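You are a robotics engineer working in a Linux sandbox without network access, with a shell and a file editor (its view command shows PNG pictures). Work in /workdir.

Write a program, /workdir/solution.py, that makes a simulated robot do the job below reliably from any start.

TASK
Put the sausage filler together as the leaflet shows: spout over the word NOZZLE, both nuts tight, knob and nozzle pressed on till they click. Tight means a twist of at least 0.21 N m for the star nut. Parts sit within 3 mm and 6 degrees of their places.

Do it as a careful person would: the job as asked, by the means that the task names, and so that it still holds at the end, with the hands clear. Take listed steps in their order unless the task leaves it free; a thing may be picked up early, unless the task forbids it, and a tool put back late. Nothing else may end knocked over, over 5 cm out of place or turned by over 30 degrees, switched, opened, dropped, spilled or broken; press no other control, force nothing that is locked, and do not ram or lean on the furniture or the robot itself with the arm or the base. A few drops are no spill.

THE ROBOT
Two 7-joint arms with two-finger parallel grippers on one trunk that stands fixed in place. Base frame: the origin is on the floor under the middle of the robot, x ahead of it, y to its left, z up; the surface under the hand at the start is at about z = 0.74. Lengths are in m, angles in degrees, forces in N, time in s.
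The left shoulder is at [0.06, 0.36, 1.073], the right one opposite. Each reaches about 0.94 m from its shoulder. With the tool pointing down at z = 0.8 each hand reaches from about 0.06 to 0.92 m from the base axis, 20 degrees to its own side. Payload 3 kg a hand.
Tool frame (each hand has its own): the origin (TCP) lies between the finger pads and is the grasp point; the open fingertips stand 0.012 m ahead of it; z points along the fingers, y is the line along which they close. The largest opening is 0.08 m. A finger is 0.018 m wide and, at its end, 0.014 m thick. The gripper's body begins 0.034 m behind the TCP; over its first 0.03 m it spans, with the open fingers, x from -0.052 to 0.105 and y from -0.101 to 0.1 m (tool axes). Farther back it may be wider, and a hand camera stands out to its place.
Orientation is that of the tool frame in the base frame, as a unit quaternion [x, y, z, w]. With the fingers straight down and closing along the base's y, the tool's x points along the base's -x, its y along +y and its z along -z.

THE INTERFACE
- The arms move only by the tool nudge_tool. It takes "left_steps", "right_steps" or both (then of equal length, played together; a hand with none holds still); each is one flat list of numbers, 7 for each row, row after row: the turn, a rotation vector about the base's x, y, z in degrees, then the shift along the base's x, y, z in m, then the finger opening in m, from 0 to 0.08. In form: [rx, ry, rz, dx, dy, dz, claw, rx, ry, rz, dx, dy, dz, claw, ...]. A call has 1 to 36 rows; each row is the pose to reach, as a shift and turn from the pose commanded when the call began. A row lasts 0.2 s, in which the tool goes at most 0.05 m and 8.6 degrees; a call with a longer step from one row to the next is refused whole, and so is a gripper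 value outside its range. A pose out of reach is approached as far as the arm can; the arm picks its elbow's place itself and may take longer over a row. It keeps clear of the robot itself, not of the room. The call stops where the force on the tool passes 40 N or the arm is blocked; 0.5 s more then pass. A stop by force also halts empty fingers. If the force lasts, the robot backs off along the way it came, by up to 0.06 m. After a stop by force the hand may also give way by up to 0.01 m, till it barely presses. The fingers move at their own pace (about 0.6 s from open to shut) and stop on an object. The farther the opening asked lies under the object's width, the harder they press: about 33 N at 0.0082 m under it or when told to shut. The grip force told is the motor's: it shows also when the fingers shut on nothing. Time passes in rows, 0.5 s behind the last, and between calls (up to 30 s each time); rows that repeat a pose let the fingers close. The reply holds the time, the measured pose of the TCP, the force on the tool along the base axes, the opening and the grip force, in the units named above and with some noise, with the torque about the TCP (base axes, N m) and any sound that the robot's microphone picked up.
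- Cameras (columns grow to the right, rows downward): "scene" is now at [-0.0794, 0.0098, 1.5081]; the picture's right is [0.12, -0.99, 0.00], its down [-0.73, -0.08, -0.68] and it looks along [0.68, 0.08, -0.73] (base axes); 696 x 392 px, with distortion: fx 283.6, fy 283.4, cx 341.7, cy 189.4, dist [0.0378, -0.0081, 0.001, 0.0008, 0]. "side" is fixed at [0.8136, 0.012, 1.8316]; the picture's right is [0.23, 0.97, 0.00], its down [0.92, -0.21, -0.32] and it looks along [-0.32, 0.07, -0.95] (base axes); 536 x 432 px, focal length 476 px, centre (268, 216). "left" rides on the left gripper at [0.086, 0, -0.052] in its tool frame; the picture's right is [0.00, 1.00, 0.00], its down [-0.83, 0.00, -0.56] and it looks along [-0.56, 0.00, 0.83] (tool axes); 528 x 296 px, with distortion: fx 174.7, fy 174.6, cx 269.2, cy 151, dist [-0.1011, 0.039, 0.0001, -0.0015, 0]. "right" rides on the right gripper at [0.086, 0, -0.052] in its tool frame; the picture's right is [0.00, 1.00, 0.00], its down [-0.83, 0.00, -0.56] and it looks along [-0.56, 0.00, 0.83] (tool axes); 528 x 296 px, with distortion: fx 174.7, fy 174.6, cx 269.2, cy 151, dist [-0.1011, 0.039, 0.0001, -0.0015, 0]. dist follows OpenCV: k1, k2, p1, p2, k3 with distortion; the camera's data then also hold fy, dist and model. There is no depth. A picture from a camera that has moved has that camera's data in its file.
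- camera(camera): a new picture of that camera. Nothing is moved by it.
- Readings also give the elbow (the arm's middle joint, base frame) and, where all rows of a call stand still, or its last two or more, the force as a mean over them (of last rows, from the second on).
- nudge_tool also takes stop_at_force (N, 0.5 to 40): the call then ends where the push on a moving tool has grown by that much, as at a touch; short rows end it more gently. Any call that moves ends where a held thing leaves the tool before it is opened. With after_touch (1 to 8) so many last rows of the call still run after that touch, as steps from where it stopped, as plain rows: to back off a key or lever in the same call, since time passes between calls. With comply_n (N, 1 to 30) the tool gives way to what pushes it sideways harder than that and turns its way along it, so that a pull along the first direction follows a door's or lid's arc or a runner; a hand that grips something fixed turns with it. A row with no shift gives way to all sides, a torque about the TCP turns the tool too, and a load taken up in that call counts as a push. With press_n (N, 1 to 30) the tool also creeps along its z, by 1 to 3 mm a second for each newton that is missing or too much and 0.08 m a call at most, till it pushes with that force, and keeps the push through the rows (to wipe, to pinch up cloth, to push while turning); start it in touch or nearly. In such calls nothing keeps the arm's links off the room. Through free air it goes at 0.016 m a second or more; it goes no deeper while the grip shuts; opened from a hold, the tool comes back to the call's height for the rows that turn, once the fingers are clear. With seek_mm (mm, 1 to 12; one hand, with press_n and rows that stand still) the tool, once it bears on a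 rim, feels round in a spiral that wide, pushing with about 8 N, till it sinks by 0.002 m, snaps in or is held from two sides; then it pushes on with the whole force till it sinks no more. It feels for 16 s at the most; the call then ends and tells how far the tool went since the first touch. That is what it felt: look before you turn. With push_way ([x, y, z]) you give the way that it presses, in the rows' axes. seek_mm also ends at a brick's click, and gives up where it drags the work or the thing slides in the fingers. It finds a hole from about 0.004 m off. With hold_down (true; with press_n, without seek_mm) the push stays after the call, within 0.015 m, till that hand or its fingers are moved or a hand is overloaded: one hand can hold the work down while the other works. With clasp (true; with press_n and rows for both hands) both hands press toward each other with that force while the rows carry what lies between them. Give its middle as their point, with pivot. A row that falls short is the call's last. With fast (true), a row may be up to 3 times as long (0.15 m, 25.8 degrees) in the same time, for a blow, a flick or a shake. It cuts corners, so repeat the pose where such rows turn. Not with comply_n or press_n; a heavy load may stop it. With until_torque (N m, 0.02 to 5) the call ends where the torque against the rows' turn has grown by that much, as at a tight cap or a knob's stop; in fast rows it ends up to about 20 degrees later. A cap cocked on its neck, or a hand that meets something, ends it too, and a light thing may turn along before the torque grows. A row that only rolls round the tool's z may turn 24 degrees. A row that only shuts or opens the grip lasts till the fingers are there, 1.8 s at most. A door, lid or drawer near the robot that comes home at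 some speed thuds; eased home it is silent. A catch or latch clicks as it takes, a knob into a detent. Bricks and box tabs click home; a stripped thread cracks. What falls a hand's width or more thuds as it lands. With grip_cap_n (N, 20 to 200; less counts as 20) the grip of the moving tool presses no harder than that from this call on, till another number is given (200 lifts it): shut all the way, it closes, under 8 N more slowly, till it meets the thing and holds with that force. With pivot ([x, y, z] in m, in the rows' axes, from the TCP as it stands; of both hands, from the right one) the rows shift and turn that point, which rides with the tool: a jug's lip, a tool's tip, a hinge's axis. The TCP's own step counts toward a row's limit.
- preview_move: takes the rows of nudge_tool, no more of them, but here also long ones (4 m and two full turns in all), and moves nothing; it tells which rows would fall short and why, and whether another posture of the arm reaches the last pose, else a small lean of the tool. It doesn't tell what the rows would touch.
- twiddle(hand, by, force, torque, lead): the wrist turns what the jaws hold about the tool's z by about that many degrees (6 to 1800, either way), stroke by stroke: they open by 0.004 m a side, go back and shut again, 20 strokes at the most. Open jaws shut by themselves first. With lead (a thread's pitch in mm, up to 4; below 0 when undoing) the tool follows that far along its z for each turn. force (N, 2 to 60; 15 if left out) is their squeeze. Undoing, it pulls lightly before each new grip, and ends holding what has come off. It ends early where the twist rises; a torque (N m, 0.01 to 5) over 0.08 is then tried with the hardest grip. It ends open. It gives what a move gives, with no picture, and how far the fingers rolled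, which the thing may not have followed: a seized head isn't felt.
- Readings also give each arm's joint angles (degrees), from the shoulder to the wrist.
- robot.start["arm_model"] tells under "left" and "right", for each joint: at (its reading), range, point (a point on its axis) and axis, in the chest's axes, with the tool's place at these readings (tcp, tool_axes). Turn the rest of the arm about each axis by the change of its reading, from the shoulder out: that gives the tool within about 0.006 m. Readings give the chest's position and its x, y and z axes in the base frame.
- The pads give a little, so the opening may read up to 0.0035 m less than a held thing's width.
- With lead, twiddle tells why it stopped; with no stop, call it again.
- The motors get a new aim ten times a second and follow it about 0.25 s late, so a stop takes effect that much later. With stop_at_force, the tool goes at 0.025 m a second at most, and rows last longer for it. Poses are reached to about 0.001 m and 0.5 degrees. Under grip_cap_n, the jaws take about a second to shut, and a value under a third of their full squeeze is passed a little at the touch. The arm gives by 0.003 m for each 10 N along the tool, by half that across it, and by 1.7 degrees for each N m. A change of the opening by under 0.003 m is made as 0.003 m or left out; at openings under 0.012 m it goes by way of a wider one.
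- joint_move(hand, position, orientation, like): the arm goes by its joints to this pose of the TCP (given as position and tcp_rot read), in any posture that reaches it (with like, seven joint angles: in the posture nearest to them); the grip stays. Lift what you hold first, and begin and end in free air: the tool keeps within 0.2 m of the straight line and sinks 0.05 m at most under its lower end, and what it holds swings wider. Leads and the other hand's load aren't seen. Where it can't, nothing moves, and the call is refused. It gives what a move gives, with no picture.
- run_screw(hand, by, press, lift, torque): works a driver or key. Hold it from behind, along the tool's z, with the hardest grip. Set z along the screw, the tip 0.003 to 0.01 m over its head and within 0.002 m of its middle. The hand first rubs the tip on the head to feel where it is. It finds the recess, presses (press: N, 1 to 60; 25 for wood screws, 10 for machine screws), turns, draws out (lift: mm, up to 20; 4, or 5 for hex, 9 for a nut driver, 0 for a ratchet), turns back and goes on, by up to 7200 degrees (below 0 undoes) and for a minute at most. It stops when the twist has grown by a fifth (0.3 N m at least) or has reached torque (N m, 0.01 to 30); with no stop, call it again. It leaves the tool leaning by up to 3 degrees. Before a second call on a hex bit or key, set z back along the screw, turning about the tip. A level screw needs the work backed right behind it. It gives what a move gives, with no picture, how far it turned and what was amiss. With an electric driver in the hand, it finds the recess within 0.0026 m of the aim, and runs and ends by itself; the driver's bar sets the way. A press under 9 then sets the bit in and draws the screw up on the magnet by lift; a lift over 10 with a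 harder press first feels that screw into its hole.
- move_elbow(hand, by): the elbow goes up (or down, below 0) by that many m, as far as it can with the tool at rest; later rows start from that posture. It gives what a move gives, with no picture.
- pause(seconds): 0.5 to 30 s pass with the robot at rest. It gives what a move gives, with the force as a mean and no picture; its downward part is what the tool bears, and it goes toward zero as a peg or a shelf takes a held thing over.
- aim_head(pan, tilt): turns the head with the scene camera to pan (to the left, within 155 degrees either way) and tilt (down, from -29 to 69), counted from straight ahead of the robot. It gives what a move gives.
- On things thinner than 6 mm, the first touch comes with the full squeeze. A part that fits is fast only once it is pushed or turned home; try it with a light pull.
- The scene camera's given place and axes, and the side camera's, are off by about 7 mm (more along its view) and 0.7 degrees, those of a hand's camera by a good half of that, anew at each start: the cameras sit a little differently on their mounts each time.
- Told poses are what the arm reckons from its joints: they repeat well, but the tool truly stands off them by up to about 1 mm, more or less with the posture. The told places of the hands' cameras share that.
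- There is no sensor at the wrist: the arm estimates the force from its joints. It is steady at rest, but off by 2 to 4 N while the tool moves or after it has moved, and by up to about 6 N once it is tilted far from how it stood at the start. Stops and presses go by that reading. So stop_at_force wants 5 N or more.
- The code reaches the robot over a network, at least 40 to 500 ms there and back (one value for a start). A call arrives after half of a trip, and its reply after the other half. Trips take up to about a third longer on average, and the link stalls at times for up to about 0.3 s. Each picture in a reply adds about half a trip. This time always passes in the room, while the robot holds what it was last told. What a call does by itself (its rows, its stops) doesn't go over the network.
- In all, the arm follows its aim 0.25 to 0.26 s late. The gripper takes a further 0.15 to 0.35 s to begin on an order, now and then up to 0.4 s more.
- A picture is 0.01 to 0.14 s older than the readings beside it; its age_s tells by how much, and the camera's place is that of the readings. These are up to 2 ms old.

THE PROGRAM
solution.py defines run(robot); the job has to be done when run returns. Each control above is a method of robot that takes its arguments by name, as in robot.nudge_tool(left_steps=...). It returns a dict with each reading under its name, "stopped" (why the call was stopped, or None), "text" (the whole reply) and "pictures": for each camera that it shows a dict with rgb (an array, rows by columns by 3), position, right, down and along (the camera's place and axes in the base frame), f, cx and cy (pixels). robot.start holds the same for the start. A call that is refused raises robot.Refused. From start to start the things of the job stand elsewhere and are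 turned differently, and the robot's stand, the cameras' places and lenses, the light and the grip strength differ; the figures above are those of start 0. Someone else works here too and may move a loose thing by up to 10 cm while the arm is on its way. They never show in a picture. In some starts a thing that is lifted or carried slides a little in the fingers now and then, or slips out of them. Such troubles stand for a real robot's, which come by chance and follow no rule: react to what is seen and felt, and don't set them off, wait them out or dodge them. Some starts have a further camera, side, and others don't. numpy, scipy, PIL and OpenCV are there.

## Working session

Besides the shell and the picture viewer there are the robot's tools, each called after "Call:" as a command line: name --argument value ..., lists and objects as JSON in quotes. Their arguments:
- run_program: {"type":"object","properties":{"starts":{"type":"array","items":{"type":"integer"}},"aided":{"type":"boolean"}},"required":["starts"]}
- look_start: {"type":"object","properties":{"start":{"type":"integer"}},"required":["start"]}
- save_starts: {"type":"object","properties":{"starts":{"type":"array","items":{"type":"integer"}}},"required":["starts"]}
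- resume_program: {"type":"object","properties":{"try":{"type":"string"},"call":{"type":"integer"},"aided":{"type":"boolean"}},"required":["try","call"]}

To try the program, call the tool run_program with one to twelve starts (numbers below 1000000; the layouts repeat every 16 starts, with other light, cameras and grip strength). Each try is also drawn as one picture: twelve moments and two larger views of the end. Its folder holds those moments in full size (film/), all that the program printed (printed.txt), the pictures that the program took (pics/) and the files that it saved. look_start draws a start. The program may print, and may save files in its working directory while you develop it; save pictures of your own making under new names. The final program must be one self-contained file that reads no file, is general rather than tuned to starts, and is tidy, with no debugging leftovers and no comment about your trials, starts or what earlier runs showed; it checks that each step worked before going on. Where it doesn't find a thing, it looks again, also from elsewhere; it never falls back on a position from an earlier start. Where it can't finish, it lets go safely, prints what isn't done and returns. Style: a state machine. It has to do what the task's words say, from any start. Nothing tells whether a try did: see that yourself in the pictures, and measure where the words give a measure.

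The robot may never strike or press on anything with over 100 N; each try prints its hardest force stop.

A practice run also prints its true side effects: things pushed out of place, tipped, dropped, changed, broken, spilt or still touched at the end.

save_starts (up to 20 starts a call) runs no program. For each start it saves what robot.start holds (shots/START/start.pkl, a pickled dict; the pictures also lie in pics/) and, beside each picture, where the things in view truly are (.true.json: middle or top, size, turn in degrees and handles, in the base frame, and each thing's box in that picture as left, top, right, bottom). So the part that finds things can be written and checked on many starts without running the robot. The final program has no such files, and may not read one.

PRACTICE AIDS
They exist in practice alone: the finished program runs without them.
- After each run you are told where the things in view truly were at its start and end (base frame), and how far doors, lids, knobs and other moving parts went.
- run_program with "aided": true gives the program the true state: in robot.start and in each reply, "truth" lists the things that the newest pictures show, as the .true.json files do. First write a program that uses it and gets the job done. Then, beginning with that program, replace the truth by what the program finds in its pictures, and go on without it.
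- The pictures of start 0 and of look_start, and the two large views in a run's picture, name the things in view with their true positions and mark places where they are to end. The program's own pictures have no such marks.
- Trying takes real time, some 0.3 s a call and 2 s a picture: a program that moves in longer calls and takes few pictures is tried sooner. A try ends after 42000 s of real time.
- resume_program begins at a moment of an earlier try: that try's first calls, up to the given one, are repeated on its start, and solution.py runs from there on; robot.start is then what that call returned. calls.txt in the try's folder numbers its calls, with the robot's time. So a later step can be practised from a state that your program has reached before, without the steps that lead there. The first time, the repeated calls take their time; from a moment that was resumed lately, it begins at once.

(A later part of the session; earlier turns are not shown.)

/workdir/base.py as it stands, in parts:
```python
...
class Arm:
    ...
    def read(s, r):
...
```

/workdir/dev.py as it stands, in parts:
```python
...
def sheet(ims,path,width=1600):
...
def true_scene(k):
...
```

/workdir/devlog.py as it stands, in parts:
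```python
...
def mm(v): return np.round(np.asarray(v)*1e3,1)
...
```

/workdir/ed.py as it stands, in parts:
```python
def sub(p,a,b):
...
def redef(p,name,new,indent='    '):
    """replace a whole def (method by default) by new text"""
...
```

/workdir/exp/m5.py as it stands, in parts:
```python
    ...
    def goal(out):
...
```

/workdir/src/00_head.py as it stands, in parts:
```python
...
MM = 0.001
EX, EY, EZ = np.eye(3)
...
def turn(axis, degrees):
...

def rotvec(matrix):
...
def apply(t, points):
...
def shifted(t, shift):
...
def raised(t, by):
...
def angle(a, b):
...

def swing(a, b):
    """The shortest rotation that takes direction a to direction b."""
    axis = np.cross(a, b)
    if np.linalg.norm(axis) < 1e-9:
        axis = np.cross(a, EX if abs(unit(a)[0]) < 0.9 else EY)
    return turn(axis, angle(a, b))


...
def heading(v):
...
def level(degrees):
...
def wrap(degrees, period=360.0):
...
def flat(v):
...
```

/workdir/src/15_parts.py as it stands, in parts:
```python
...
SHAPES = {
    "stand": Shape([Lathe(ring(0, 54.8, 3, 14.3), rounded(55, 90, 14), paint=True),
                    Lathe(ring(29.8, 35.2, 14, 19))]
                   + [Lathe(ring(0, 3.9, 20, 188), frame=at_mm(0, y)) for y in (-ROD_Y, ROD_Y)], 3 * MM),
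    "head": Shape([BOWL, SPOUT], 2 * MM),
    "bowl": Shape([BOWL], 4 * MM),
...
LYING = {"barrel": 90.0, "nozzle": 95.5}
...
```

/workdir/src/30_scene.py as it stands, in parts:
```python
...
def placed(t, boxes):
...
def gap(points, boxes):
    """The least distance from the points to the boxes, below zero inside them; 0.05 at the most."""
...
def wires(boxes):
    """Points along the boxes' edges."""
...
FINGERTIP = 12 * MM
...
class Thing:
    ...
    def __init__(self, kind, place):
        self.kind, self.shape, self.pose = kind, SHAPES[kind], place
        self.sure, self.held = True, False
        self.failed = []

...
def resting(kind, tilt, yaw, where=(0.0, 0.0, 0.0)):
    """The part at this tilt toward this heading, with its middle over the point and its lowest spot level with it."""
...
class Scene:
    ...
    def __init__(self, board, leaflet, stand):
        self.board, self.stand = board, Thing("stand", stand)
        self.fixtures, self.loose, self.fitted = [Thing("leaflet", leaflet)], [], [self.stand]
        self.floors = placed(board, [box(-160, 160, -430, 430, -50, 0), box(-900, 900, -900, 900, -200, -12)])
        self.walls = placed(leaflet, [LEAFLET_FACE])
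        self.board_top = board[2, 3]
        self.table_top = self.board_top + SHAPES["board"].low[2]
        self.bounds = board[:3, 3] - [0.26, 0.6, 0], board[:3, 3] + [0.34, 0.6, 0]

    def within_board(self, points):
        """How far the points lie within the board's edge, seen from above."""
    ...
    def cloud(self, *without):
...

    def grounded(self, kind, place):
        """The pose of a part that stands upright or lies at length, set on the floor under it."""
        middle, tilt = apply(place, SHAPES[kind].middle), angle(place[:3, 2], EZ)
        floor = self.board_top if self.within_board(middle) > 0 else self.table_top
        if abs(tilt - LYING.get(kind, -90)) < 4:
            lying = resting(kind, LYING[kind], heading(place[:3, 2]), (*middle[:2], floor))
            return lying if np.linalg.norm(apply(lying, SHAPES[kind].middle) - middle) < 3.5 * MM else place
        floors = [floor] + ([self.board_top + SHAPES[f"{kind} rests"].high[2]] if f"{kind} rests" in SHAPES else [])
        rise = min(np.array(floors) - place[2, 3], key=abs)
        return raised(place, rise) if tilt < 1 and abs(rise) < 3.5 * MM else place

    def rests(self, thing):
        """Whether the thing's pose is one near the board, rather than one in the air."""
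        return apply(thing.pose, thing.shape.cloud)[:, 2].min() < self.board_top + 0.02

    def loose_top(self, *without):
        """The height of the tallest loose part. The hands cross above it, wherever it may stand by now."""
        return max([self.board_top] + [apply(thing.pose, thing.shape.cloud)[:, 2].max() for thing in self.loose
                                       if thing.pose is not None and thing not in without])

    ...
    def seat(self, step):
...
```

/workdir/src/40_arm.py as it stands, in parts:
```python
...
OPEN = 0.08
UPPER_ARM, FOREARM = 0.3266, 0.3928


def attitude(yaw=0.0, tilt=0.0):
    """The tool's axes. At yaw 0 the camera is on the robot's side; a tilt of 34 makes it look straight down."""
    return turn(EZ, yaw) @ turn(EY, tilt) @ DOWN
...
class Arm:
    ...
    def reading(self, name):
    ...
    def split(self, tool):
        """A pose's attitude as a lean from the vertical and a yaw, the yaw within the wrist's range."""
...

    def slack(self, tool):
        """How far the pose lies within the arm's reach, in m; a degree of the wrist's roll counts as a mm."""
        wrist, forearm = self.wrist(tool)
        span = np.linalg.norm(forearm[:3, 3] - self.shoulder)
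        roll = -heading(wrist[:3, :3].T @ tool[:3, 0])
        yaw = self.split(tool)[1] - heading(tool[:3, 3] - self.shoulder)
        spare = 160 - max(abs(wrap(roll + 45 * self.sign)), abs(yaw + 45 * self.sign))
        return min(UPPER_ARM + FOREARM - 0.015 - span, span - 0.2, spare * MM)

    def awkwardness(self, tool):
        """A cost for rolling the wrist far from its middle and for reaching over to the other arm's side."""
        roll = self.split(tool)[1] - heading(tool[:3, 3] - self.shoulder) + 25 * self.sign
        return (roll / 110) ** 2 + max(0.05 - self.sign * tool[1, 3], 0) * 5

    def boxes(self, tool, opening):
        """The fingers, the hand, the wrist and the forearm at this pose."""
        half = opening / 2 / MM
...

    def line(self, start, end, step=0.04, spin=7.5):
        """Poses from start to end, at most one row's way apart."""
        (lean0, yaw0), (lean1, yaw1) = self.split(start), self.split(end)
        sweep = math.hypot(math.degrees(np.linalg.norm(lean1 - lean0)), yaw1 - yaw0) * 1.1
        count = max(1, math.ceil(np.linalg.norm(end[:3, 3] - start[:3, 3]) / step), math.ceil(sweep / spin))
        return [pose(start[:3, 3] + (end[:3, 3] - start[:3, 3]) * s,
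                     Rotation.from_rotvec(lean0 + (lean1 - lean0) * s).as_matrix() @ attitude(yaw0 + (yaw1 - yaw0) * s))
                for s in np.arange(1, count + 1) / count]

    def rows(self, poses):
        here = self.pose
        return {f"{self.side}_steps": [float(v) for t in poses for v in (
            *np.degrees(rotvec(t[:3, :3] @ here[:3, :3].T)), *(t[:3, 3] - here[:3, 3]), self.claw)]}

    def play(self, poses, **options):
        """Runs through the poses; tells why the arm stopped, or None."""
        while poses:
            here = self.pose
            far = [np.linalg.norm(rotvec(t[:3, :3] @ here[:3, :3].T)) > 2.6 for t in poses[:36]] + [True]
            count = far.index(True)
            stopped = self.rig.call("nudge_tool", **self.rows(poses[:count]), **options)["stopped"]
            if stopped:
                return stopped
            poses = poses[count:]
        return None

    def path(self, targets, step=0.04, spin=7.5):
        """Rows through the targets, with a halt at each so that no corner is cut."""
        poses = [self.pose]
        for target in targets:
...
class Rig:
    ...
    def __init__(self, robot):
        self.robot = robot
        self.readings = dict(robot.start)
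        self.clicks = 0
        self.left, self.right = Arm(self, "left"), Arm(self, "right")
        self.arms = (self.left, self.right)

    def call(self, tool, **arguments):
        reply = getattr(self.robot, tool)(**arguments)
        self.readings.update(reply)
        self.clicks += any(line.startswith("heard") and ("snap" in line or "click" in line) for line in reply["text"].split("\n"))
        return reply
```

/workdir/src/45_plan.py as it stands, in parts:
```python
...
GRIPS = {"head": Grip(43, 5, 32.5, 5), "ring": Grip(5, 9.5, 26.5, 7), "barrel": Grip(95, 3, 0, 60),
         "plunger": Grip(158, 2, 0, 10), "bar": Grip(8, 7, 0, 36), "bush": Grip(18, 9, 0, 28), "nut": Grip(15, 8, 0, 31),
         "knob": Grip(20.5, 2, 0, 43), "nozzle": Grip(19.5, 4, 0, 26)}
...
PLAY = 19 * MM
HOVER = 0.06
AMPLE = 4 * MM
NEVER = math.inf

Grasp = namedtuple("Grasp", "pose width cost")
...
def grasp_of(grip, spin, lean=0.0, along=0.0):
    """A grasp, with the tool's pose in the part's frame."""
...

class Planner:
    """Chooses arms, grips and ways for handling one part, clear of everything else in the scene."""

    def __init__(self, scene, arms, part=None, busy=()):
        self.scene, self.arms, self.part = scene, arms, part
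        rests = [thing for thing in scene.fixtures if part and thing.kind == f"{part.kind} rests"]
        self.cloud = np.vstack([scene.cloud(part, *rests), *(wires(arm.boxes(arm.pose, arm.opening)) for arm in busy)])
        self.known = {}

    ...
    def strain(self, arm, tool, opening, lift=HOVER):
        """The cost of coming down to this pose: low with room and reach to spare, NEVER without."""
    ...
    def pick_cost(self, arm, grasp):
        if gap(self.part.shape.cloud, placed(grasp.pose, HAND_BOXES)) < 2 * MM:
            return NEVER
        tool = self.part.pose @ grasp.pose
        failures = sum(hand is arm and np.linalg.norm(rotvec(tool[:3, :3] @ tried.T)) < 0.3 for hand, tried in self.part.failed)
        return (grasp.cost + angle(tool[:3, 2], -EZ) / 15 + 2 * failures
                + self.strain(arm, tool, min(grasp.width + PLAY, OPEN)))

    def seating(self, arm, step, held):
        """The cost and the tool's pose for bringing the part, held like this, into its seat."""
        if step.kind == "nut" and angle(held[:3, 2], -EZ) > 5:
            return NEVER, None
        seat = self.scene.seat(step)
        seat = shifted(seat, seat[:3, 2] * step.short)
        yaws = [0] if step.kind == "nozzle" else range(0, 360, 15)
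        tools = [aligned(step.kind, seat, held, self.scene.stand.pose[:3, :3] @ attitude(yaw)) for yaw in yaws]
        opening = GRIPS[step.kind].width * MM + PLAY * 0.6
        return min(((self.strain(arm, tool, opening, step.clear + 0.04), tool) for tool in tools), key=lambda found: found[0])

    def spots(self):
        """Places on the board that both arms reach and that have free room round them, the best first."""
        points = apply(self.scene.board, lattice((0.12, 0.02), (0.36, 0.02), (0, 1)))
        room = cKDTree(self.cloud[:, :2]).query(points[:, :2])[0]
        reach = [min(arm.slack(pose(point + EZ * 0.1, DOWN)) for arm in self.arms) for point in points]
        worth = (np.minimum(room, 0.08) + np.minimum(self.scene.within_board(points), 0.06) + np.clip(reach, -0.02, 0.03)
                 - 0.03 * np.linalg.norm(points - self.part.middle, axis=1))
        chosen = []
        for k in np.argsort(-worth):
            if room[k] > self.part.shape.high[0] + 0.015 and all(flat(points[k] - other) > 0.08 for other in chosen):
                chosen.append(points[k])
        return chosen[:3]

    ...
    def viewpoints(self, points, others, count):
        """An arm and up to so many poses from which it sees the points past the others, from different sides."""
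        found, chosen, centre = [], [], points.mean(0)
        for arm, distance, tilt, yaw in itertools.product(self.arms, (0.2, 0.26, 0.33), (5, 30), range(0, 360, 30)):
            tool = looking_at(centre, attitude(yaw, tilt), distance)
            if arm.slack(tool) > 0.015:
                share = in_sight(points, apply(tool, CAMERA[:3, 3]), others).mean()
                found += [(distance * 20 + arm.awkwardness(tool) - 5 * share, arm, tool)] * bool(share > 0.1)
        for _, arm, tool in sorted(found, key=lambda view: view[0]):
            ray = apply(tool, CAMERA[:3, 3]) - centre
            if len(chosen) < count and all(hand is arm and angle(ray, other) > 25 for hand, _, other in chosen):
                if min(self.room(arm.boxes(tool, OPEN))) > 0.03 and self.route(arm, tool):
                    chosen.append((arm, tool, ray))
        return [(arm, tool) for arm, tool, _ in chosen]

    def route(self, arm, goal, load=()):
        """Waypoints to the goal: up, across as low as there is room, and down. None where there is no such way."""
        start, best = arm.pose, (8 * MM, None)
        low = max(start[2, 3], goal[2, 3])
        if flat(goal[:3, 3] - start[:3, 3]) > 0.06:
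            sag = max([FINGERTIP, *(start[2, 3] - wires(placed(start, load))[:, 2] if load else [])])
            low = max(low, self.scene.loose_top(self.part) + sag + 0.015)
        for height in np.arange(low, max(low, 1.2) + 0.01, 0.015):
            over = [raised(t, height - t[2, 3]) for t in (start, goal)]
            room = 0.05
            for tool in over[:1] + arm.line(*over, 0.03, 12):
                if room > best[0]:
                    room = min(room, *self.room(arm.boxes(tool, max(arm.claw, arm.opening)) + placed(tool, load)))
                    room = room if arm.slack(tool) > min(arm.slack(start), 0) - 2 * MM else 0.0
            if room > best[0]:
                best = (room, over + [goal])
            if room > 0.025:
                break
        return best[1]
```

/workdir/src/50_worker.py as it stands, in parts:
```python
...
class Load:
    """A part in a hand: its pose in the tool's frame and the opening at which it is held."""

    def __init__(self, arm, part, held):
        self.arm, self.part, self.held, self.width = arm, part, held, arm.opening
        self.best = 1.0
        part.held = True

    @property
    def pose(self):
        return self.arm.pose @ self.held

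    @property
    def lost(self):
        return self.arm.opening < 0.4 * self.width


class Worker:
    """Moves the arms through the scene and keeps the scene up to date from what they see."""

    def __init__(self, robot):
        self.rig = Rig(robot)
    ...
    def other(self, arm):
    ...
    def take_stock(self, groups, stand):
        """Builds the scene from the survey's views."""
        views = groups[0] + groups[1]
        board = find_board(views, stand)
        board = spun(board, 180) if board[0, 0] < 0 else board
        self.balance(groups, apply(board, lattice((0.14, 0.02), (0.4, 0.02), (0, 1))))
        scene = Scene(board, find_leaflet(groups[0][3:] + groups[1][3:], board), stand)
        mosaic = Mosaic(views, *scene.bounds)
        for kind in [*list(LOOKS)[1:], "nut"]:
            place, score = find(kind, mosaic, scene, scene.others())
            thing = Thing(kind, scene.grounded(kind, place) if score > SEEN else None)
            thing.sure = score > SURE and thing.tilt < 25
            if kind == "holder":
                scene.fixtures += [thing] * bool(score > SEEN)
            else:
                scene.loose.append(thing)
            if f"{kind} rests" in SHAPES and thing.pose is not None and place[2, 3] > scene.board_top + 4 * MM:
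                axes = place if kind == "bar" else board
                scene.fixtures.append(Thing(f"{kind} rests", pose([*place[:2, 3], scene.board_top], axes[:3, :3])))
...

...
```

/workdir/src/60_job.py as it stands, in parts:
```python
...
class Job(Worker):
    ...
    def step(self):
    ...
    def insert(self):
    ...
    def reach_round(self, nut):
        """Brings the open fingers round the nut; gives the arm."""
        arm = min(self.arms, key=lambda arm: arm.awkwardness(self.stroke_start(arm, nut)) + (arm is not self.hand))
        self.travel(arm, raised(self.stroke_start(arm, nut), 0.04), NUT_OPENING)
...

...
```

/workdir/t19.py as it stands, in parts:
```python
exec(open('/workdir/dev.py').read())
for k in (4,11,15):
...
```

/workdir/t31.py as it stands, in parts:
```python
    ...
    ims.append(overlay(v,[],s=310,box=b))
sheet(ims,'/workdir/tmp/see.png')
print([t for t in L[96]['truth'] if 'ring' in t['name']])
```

```bash
cd /workdir && export OMP_NUM_THREADS=1 && cat t19.py | head -20; cat > t33.py <<'P'
exec(open('/workdir/dev.py').read())
ims=[]
for k in (4,11,15,3,10,12):
    sc,rig=true_scene(k); S=sc.stand.pose[:3,3]; im=np.full((420,520,3),255,np.uint8)
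    px=lambda p:(int(260-(p[1]-S[1])*700),int(260-(p[0]-S[0])*700))
    for t in sc.fixtures+sc.fitted+sc.loose:
        c=apply(t.pose,t.shape.cloud); c=c[c[:,2]<0.78] if t.kind=='leaflet' else c
        for p in c[::3]: cv2.circle(im,px(p),0,(0,0,255) if t.kind=='nozzle' else (90,90,90),-1)
    b=apply(sc.board,[[.16,.43,0],[.16,-.43,0],[-.16,-.43,0],[-.16,.43,0]]); cv2.polylines(im,[np.array([px(p) for p in b])],True,(255,0,0),1)
    cv2.putText(im,f'{k} stand {S[0]:.3f} {S[1]:.3f}',(5,15),0,0.5,(0,0,0)); ims.append(im)
sheet(ims,'/workdir/tmp/see.png')
P
python3 t33.py
```

```text
exec(open('/workdir/dev.py').read())
for k in (4,11,15):
    t0=time.time(); sc,rig=true_scene(k); part=[t for t in sc.loose if t.kind=='nozzle'][0]; P=Planner(sc,rig.arms,part)
    print(k,part.middle,heading(part.pose[:3,2]),'wall gap',gap(apply(part.pose,part.shape.cloud),sc.walls),[(round(c,1),a.side,round(a.split(t)[1]),round(angle(t[:3,2],-EZ)),round(P.room(a.boxes(t,0))[0]*1e3)) for c,a,t in P.presses()])
    d=P.drag(); print('   ',d and (d[0].side,d[0].split(d[1]),d[2],heading(d[2])),time.time()-t0)
```

View /workdir/tmp/see.png

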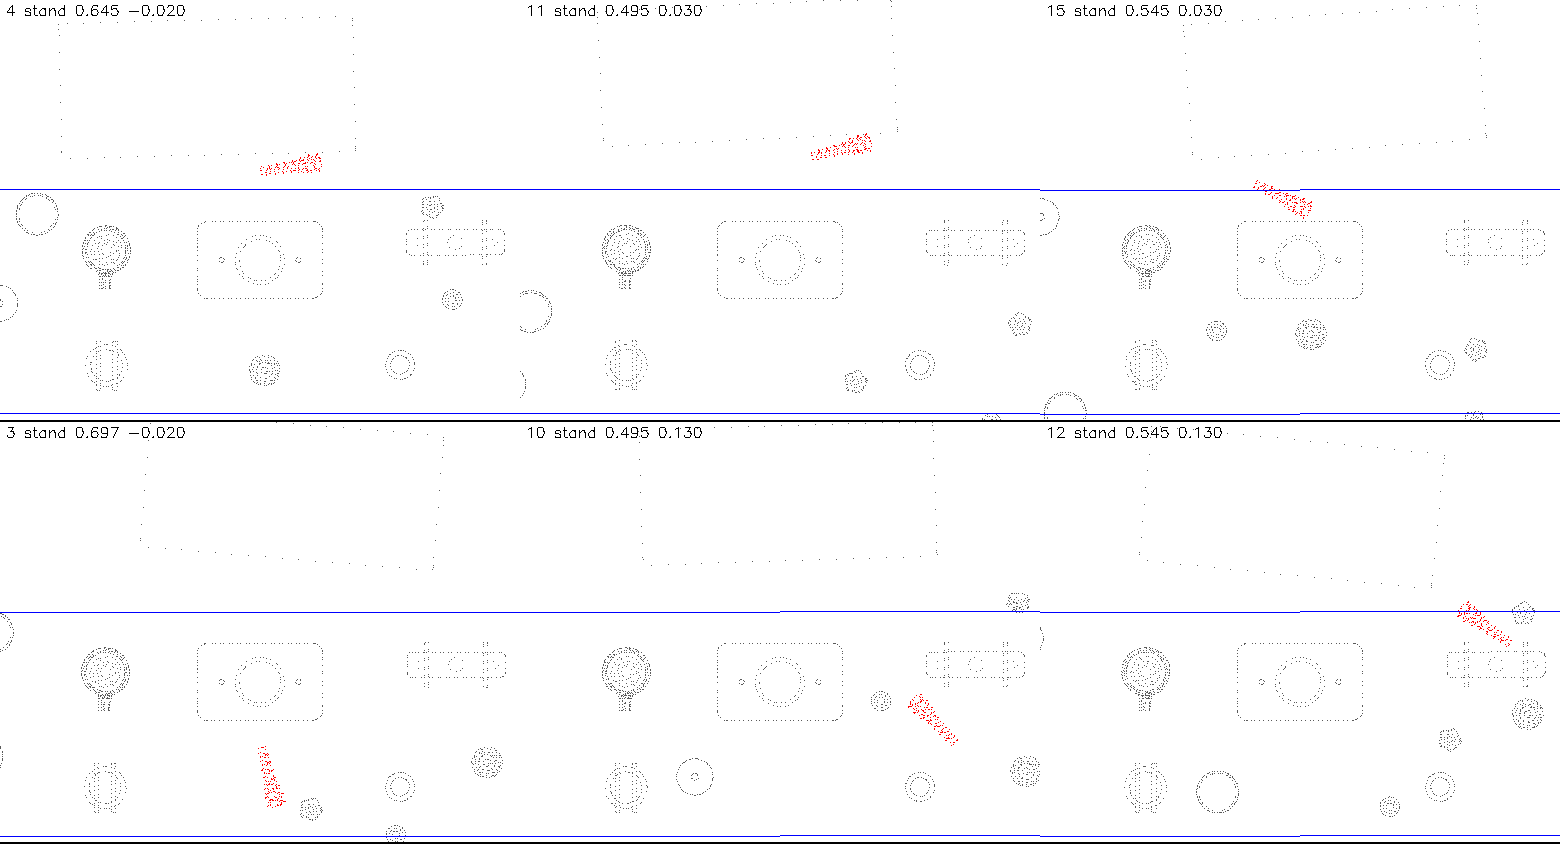

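```bash
cd /workdir && export OMP_NUM_THREADS=1 && cp -r src tmp/src_024 && cat > tmp/e1.py <<'P'
import sys; sys.path.insert(0,'/workdir')
from ed import *
# ---- arm
sub('40','''UPPER_ARM, FOREARM = 0.3266, 0.3928
''','''UPPER_ARM, FOREARM = 0.3266, 0.3928
# Where the left hand waits, and the middle of its arm's links then; mirrored for the right.
PARKED = np.array([0.62, 0.58, 1.07])
PARKED_LINKS = np.vstack([np.linspace([0.06, 0.36, 1.07], [0.19, 0.4, 1.37], 8), np.linspace([0.19, 0.4, 1.37], [0.6, 0.57, 1.28], 10)])
''')
redef('40','slack','''
    def slack(self, tool):
        """How far the pose lies within the arm's reach and clear of the waiting arm, in m; a joint's degree counts as a mm."""
        wrist, forearm = self.wrist(tool)
        reach, elbow = forearm[:3, 3] - self.shoulder, apply(forearm, EZ * FOREARM) - self.shoulder
        span, bearing = np.linalg.norm(reach), heading(reach)
        roll = -heading(wrist[:3, :3].T @ tool[:3, 0])
        yaw = self.split(tool)[1] - heading(tool[:3, 3] - self.shoulder)
        spare = min(160 - abs(wrap(roll + 45 * self.sign)), 160 - abs(yaw + 45 * self.sign),
                    145 - angle(wrist[:3, 1], level(bearing + 90)))
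        apart = np.linalg.norm(PARKED_LINKS * (1, -self.sign, 1) - apply(tool, [0, 0, -0.21]), axis=1).min()
        return min(UPPER_ARM + FOREARM - 0.015 - span, span - 0.2, spare * MM, elbow @ level(bearing) + 0.25, apart - 0.2)
''')
redef('40','awkwardness','''
    def awkwardness(self, tool):
        """A cost for rolling the wrist and the forearm far from their middles and for reaching over to the other arm's side."""
        bearing = heading(tool[:3, 3] - self.shoulder)
        roll, twist = self.split(tool)[1] - bearing + 25 * self.sign, angle(self.wrist(tool)[0][:3, 1], level(bearing + 90))
        return (roll / 110) ** 2 + (twist / 90) ** 2 + max(0.05 - self.sign * tool[1, 3], 0) * 5
''')
redef('40','line','''
    def line(self, start, end, step=0.04, spin=7.5):
        """Poses from start to end, at most one row's way apart. The wrist turns the way that its stops allow."""
        (lean0, yaw0), (lean1, yaw1), now = self.split(start), self.split(end), self.split(self.pose)[1]
        if abs(wrap(yaw0 - now)) < 30:
            rolled = heading(self.position - self.shoulder) + self.sign * self.joints[6]
            yaw0 = rolled + wrap(yaw0 - rolled)
        if abs(wrap(yaw1 - yaw0)) < 30:
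            yaw1 = yaw0 + wrap(yaw1 - yaw0)
        sweep = math.hypot(math.degrees(np.linalg.norm(lean1 - lean0)), yaw1 - yaw0) * 1.1
        count = max(1, math.ceil(np.linalg.norm(end[:3, 3] - start[:3, 3]) / step), math.ceil(sweep / spin))
        return [pose(start[:3, 3] + (end[:3, 3] - start[:3, 3]) * s,
                     Rotation.from_rotvec(lean0 + (lean1 - lean0) * s).as_matrix() @ attitude(yaw0 + (yaw1 - yaw0) * s))
                for s in np.arange(1, count + 1) / count]

    def at(self, target, within):
        return np.linalg.norm(self.position - target[:3, 3]) < within and turn_between(self.pose, target) < 4
''')
redef('40','play','''
    def play(self, poses, **options):
        """Runs through the poses, as far as the arm follows them; tells why it stopped, or None."""
        while poses:
            here = self.pose
            count = ([turn_between(here, t) > 150 for t in poses[:36]] + [True]).index(True, 1)
            stopped = self.rig.call("nudge_tool", **self.rows(poses[:count]), **options)["stopped"]
            if stopped or not (count == len(poses) or "press_n" in options or self.at(poses[count - 1], 8 * MM)):
                return stopped
            if count < len(poses) and "press_n" not in options:
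                poses = self.line(self.pose, poses[count]) + poses[count + 1:]
            else:
                poses = poses[count:]
        return None
''')
redef('40','unwind','''
    @property
    def wound(self):
        """Whether the shoulder and the upper arm have turned far against each other."""
        return abs(self.joints[0]) > 75 or abs(self.joints[2]) > 60

    def unwind(self):
        """In free air: takes up the posture with the upper arm leaning forward, in which the shoulder has room to turn."""
        if self.wound or self.joints[1] < 0:
            self.rig.call("joint_move", hand=self.side, position=[float(v) for v in self.reading("position")],
                          orientation=[float(v) for v in self.reading("tcp_rot")],
                          like=[-30.0 * self.sign, 20.0, 15.0 * self.sign, 95.0, 0.0, 65.0, 0.0])
''')
sub('40','''    @property
    def force(self):''','''    @property
    def joints(self):
        return self.reading("joint angles")

    @property
    def force(self):''')
sub('40','''        self.clicks = 0
        self.left''','''        self.clicks = self.slips = 0
        self.left''')
sub('40','''        return reply
''','''        self.slips += "left the tool" in reply["text"]
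        return reply
''')
sub('00','''def swing(a, b):''','''def turn_between(a, b):
    return math.degrees(np.linalg.norm(rotvec(a[:3, :3] @ b[:3, :3].T)))


def swing(a, b):''')

# ---- scene
sub('30','''        self.sure, self.held = True, False
''','''        self.sure, self.held, self.fell = True, False, False
''')
sub('30','''        self.bounds =''','''        self.rods_cleared = self.board_top + 0.215
        self.struck_at = self.board_top
        self.bounds =''')
redef('30','grounded','''
    def grounded(self, kind, place):
        """The pose of a part that stands upright or lies at length, set on the floor under it."""
        middle, tilt = apply(place, SHAPES[kind].middle), angle(place[:3, 2], EZ)
        floors = [self.board_top if self.within_board(middle) > 0 else self.table_top]
        if abs(tilt - LYING.get(kind, -90)) < 4:
            lying = resting(kind, LYING[kind], heading(place[:3, 2]), (*middle[:2], floors[0]))
            return lying if np.linalg.norm(apply(lying, SHAPES[kind].middle) - middle) < 3.5 * MM else place
        if f"{kind} rests" in SHAPES:
            away = min([flat(thing.middle - middle) for thing in self.fixtures if thing.kind == f"{kind} rests"], default=0.02)
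            floors = floors * (away > 0.01) + [self.board_top + SHAPES[f"{kind} rests"].high[2]] * (away < 0.05)
        rise = min(np.array(floors) - place[2, 3], key=abs)
        return raised(place, rise) if tilt < 1 and -6 * MM < rise < 4.5 * MM else place
'''.replace('floors * (away > 0.01)','floors * bool(away > 0.01)').replace('] * (away < 0.05)','] * bool(away < 0.05)'))
redef('30','rests','''
    def drop(self, part):
        """Takes it that the part has fallen from its pose to somewhere about there."""
        part.pose = raised(part.pose, self.board_top - apply(part.pose, part.shape.cloud)[:, 2].min())
        part.sure, part.fell = False, True

    def unknown_top(self):
        """How high something may stand at a place that isn't known."""
        return max([self.struck_at] + [self.board_top + thing.shape.high[2] for thing in self.loose
                                       if not (thing.sure or thing.held)])
''')
sub('30','''        return max([self.board_top] + [apply(thing.pose, thing.shape.cloud)[:, 2].max() for thing in self.loose
                                       if thing.pose is not None and thing not in without])''','''        return max([self.unknown_top()] + [apply(thing.pose, thing.shape.cloud)[:, 2].max() for thing in self.loose
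                                           if thing.pose is not None and thing not in without])''')

# ---- planner
sub('45','''        rests = [thing for thing in scene.fixtures if part and thing.kind == f"{part.kind} rests"]
        self.cloud = np.vstack([scene.cloud(part, *rests), *(wires(arm.boxes(arm.pose, arm.opening)) for arm in busy)])''',
'''        rests = [thing for thing in scene.fixtures if part and thing.kind == f"{part.kind} rests" and not part.held
                 and part.tilt < 3 and flat(thing.middle - part.middle) < 0.01]
        self.cloud = np.vstack([scene.cloud(part, *rests), *(wires(arm.boxes(arm.pose, arm.opening)) for arm in busy)])''')
sub('45','''        room = cKDTree(self.cloud[:, :2]).query(points[:, :2])[0]''','''        room = cKDTree(self.scene.cloud(self.part)[:, :2]).query(points[:, :2])[0]''')
sub('45','''        failures = sum(hand is arm and np.linalg.norm(rotvec(tool[:3, :3] @ tried.T)) < 0.3 for hand, tried in self.part.failed)
        return (grasp.cost + angle(tool[:3, 2], -EZ) / 15 + 2 * failures''','''        failures = sum(1 if turn_between(tool, tried) < 20 else 0.3 for hand, tried in self.part.failed if hand is arm)
        return (grasp.cost + angle(tool[:3, 2], -EZ) / 15 + 3 * failures''')
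sub('45','''        opening = GRIPS[step.kind].width * MM + PLAY * 0.6
        return min(((self.strain(arm, tool, opening, step.clear + 0.04), tool) for tool in tools), key=lambda found: found[0])''',
'''        opening = GRIPS[step.kind].width * MM + PLAY * 0.6
        lift = 0.06 if step.kind == "nozzle" else max(step.clear - step.short + 0.02, self.scene.rods_cleared - seat[2, 3])
        return min(((self.strain(arm, tool, opening, lift), tool) for tool in tools), key=lambda found: found[0])''')
redef('45','presses','''
    def pushers(self):
        """Arms and poses in which the shut fingers stand behind an end of the lying part, and the heading of its other end."""
        part, found = self.part, []
        floor = apply(part.pose, part.shape.cloud)[:, 2].min()
        for end, arm, side, skew, lean in itertools.product((0, 1), self.arms, (90, -90), (0, 10, -10, 20, -20), range(-30, 31, 10)):
            centre = apply(part.pose, EZ * part.shape.high[2] * end)
            ahead = heading(part.middle - centre)
            tips = np.r_[centre[:2], floor + (3.5 + abs(lean) / 7) * MM] - level(ahead + skew) * (0.015 + RUN_UP)
            tool = pose(tips, attitude(ahead + side + skew, lean)) @ pose(-EZ * FINGERTIP)
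            found.append((self.strain(arm, tool, 0.0) + abs(skew) / 12 + abs(lean) / 10, arm, tool, ahead))
        return [pusher for pusher in sorted(found, key=lambda pusher: pusher[0])[:16] if pusher[0] < NEVER]
''')
redef('45','drag','''
    def shove(self):
        """The arm, its pose and the shift that push a part lying in a tight place to where it can be gripped, or None."""
        part, best = self.part, (NEVER, None)
        body, things = apply(part.pose, part.shape.cloud), cKDTree(self.cloud)
        grasps = [grasp_of(GRIPS[part.kind], heading(part.pose[2, :3]) + spin, sign * (part.tilt - lean))
                  for spin, sign in ((0, 1), (180, -1)) for lean in (0, 38)]

        def free(shift):
            points = body + shift
            return min(gap(points, self.scene.walls), things.query(points)[0].min(), gap(points + EZ * 6 * MM, self.scene.floors))

        least = min(free(np.zeros(3)), 3 * MM) - 2 * MM
        for (cost, arm, tool, ahead), aside in itertools.product(self.pushers(), range(-30, 31, 5)):
            way = level(ahead + aside)
            for length in np.arange(0.02, 0.3, 0.02):
                total = cost + abs(aside) / 6 + length / 0.04
                if total >= best[0] or free(way * length) < least or self.strain(arm, shifted(tool, way * length), 0.0) == NEVER:
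                    break
                if any(self.strain(hand, shifted(part.pose, way * (length - 0.015)) @ grasp.pose, grasp.width + PLAY) < 6
                       for hand in self.arms for grasp in grasps):
                    best = (total, (arm, tool, way * (min(length, LONGEST_SHOVE) + RUN_UP)))
        return best[1]
''')
sub('45','''AMPLE = 4 * MM
''','''AMPLE = 4 * MM
RUN_UP, LONGEST_SHOVE = 7 * MM, 0.06
''')
sub('45','''            if arm.slack(tool) > 0.015:
                share''','''            if arm.slack(tool) > 0.015 and tool[2, 3] > lowest:
                share''')
sub('45','''        found, chosen, centre = [], [], points.mean(0)
''','''        found, chosen, centre = [], [], points.mean(0)
        lowest = self.scene.unknown_top() + FINGERTIP + 0.015
''')
redef('45','route','''
    def route(self, arm, goal, load=()):
        """Waypoints to the goal: up, across as low as there is room, and down. None where there is no such way."""
        start = arm.pose
        stops = [start] + arm.line(start, goal, 0.03, 12)
        low, least = min(start[2, 3], goal[2, 3]), min(arm.slack(start), 0) - 6 * MM
        if flat(goal[:3, 3] - start[:3, 3]) > 0.06:
            sag = max([FINGERTIP, *(start[2, 3] - wires(placed(start, load))[:, 2] if load else [])])
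            low = self.scene.loose_top(self.part) + sag + 0.015

        def height_for(stop):
            best = (6 * MM, None)
            for height in np.arange(low, 1.25, 0.015):
                tool = raised(stop, height - stop[2, 3])
                if arm.slack(tool) > least:
                    room = min(self.room(arm.boxes(tool, max(arm.claw, arm.opening)) + placed(tool, load)))
                    best = max(best, (room, height), key=lambda found: found[0])
                    if room > 0.025:
                        break
            return best[1]

        needs = [height_for(stop) for stop in stops]
        if None in needs:
            return None
        needs = [max(needs[max(k - 1, 0):k + 2]) for k in range(len(needs))]
        needs[0], needs[-1] = max(needs[0], start[2, 3]), max(needs[-1], goal[2, 3])
        corners = ridge(needs)
        heights = np.interp(range(len(stops)), corners, [needs[k] for k in corners])
        tools = [raised(stop, height - stop[2, 3]) for stop, height in zip(stops, heights)]
        return [tools[k] for k in corners] + [goal] if min(map(arm.slack, tools)) > least - 6 * MM else None
''')
sub('45','''class Planner:''','''def ridge(heights):
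    """The indices of the corners of a string drawn taut over the heights."""
    corners = []
    for k, height in enumerate(heights):
        while len(corners) > 1 and heights[corners[-1]] < np.interp(corners[-1], (corners[-2], k), (heights[corners[-2]], height)) + 1e-6:
            corners.pop()
        corners.append(k)
    return corners


class Planner:''')
P
python3 tmp/e1.py && sed -n 95,169p src/10_shapes.py
```

```text
        self.crease = edges[:, 12] > 0
        self.hole = np.concatenate([np.full(len(e), not lathe.solid) for lathe, (e, _) in zip(lathes, sampled)])
        self.skin = np.vstack([f for lathe, (_, f) in zip(lathes, sampled) if lathe.solid])
        self.painted = np.vstack([f for lathe, (_, f) in zip(lathes, sampled) if lathe.paint] or [self.skin])
        low, high = self.points.min(0), self.points.max(0)
        self.middle, self.radius = (low + high) / 2, np.linalg.norm(high - low) / 2
        self.cloud = self.points[np.unique(np.round(self.points / (4 * MM)), axis=0, return_index=True)[1]]
        self.low, self.high = low, high

    def blocks(self, points, eye):
        hidden = np.zeros(len(points), bool)
        for lathe in self.lathes:
            if lathe.solid:
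                hidden |= lathe.blocks(points, eye)
        return hidden

    def contour(self, eye, most):
        """Points and tangents of the edges seen from the eye, and which of them are silhouette."""
        ray = eye - self.points
        a, b = np.sum(ray * self.face_a, 1) > 0, np.sum(ray * self.face_b, 1) > 0
        i = np.flatnonzero((a != b) | (self.crease & a))
        i = i[::max(1, round(len(i) / most))]
        lifted = self.points[i] + 0.5 * MM * (unit(self.face_a[i] + self.face_b[i]) + unit(ray[i]))
        i = i[~self.blocks(lifted, eye)]
        return self.points[i], self.tangent[i], (a != b)[i] & ~self.hole[i]


def in_sight(points, eye, others):
    """Which points none of the other (shape, pose)s hides from the eye."""
    seen = np.ones(len(points), bool)
    for shape, place in others:
        i = np.flatnonzero(seen)
        ray, to = unit(eye - points[i]), apply(place, shape.middle) - points[i]
        i = i[np.linalg.norm(np.cross(ray, to), axis=1) < shape.radius]
        if len(i):
            back = inverse(place)
            from_here, p = apply(back, eye), apply(back, points[i])
            seen[i] = ~shape.blocks(p + unit(from_here - p) * MM, from_here)
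    return seen


class Assembly:
    """Several (shape, pose)s that a camera takes for one shape, in the frame of the first."""

    def __init__(self, members):
        self.members = [(shape, inverse(members[0][1]) @ place) for shape, place in members]
        self.middle = members[0][0].middle

    def contour(self, eye, most):
        found = []
        for k, (shape, place) in enumerate(self.members):
            points, tangents, rim = shape.contour(apply(inverse(place), eye), most if k == 0 else most // 2)
            points = apply(place, points)
            seen = in_sight(points, eye, self.members[:k] + self.members[k + 1:])
            found.append((points[seen], tangents[seen] @ place[:3, :3].T, rim[seen]))
        return tuple(np.concatenate(column) for column in zip(*found))


def ring(inner, outer, low, high):
    return [(inner, low), (outer, low), (outer, high), (inner, high)]


def rounded(half_x, half_y, corner):
    """A rectangle with rounded corners, for a lathe of radius half_x."""
    out = []
    for k, (sx, sy) in enumerate(((1, 1), (-1, 1), (-1, -1), (1, -1))):
        a = np.radians(90 * k + np.linspace(0, 90, 7))
        out.append(np.c_[sx * (half_x - corner) + corner * np.cos(a), sy * (half_y - corner) + corner * np.sin(a)])
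    return np.vstack(out) / half_x


def at_mm(x, y, z=0.0, rotation=None):
    return pose(np.array([x, y, z]) * MM, rotation)
```

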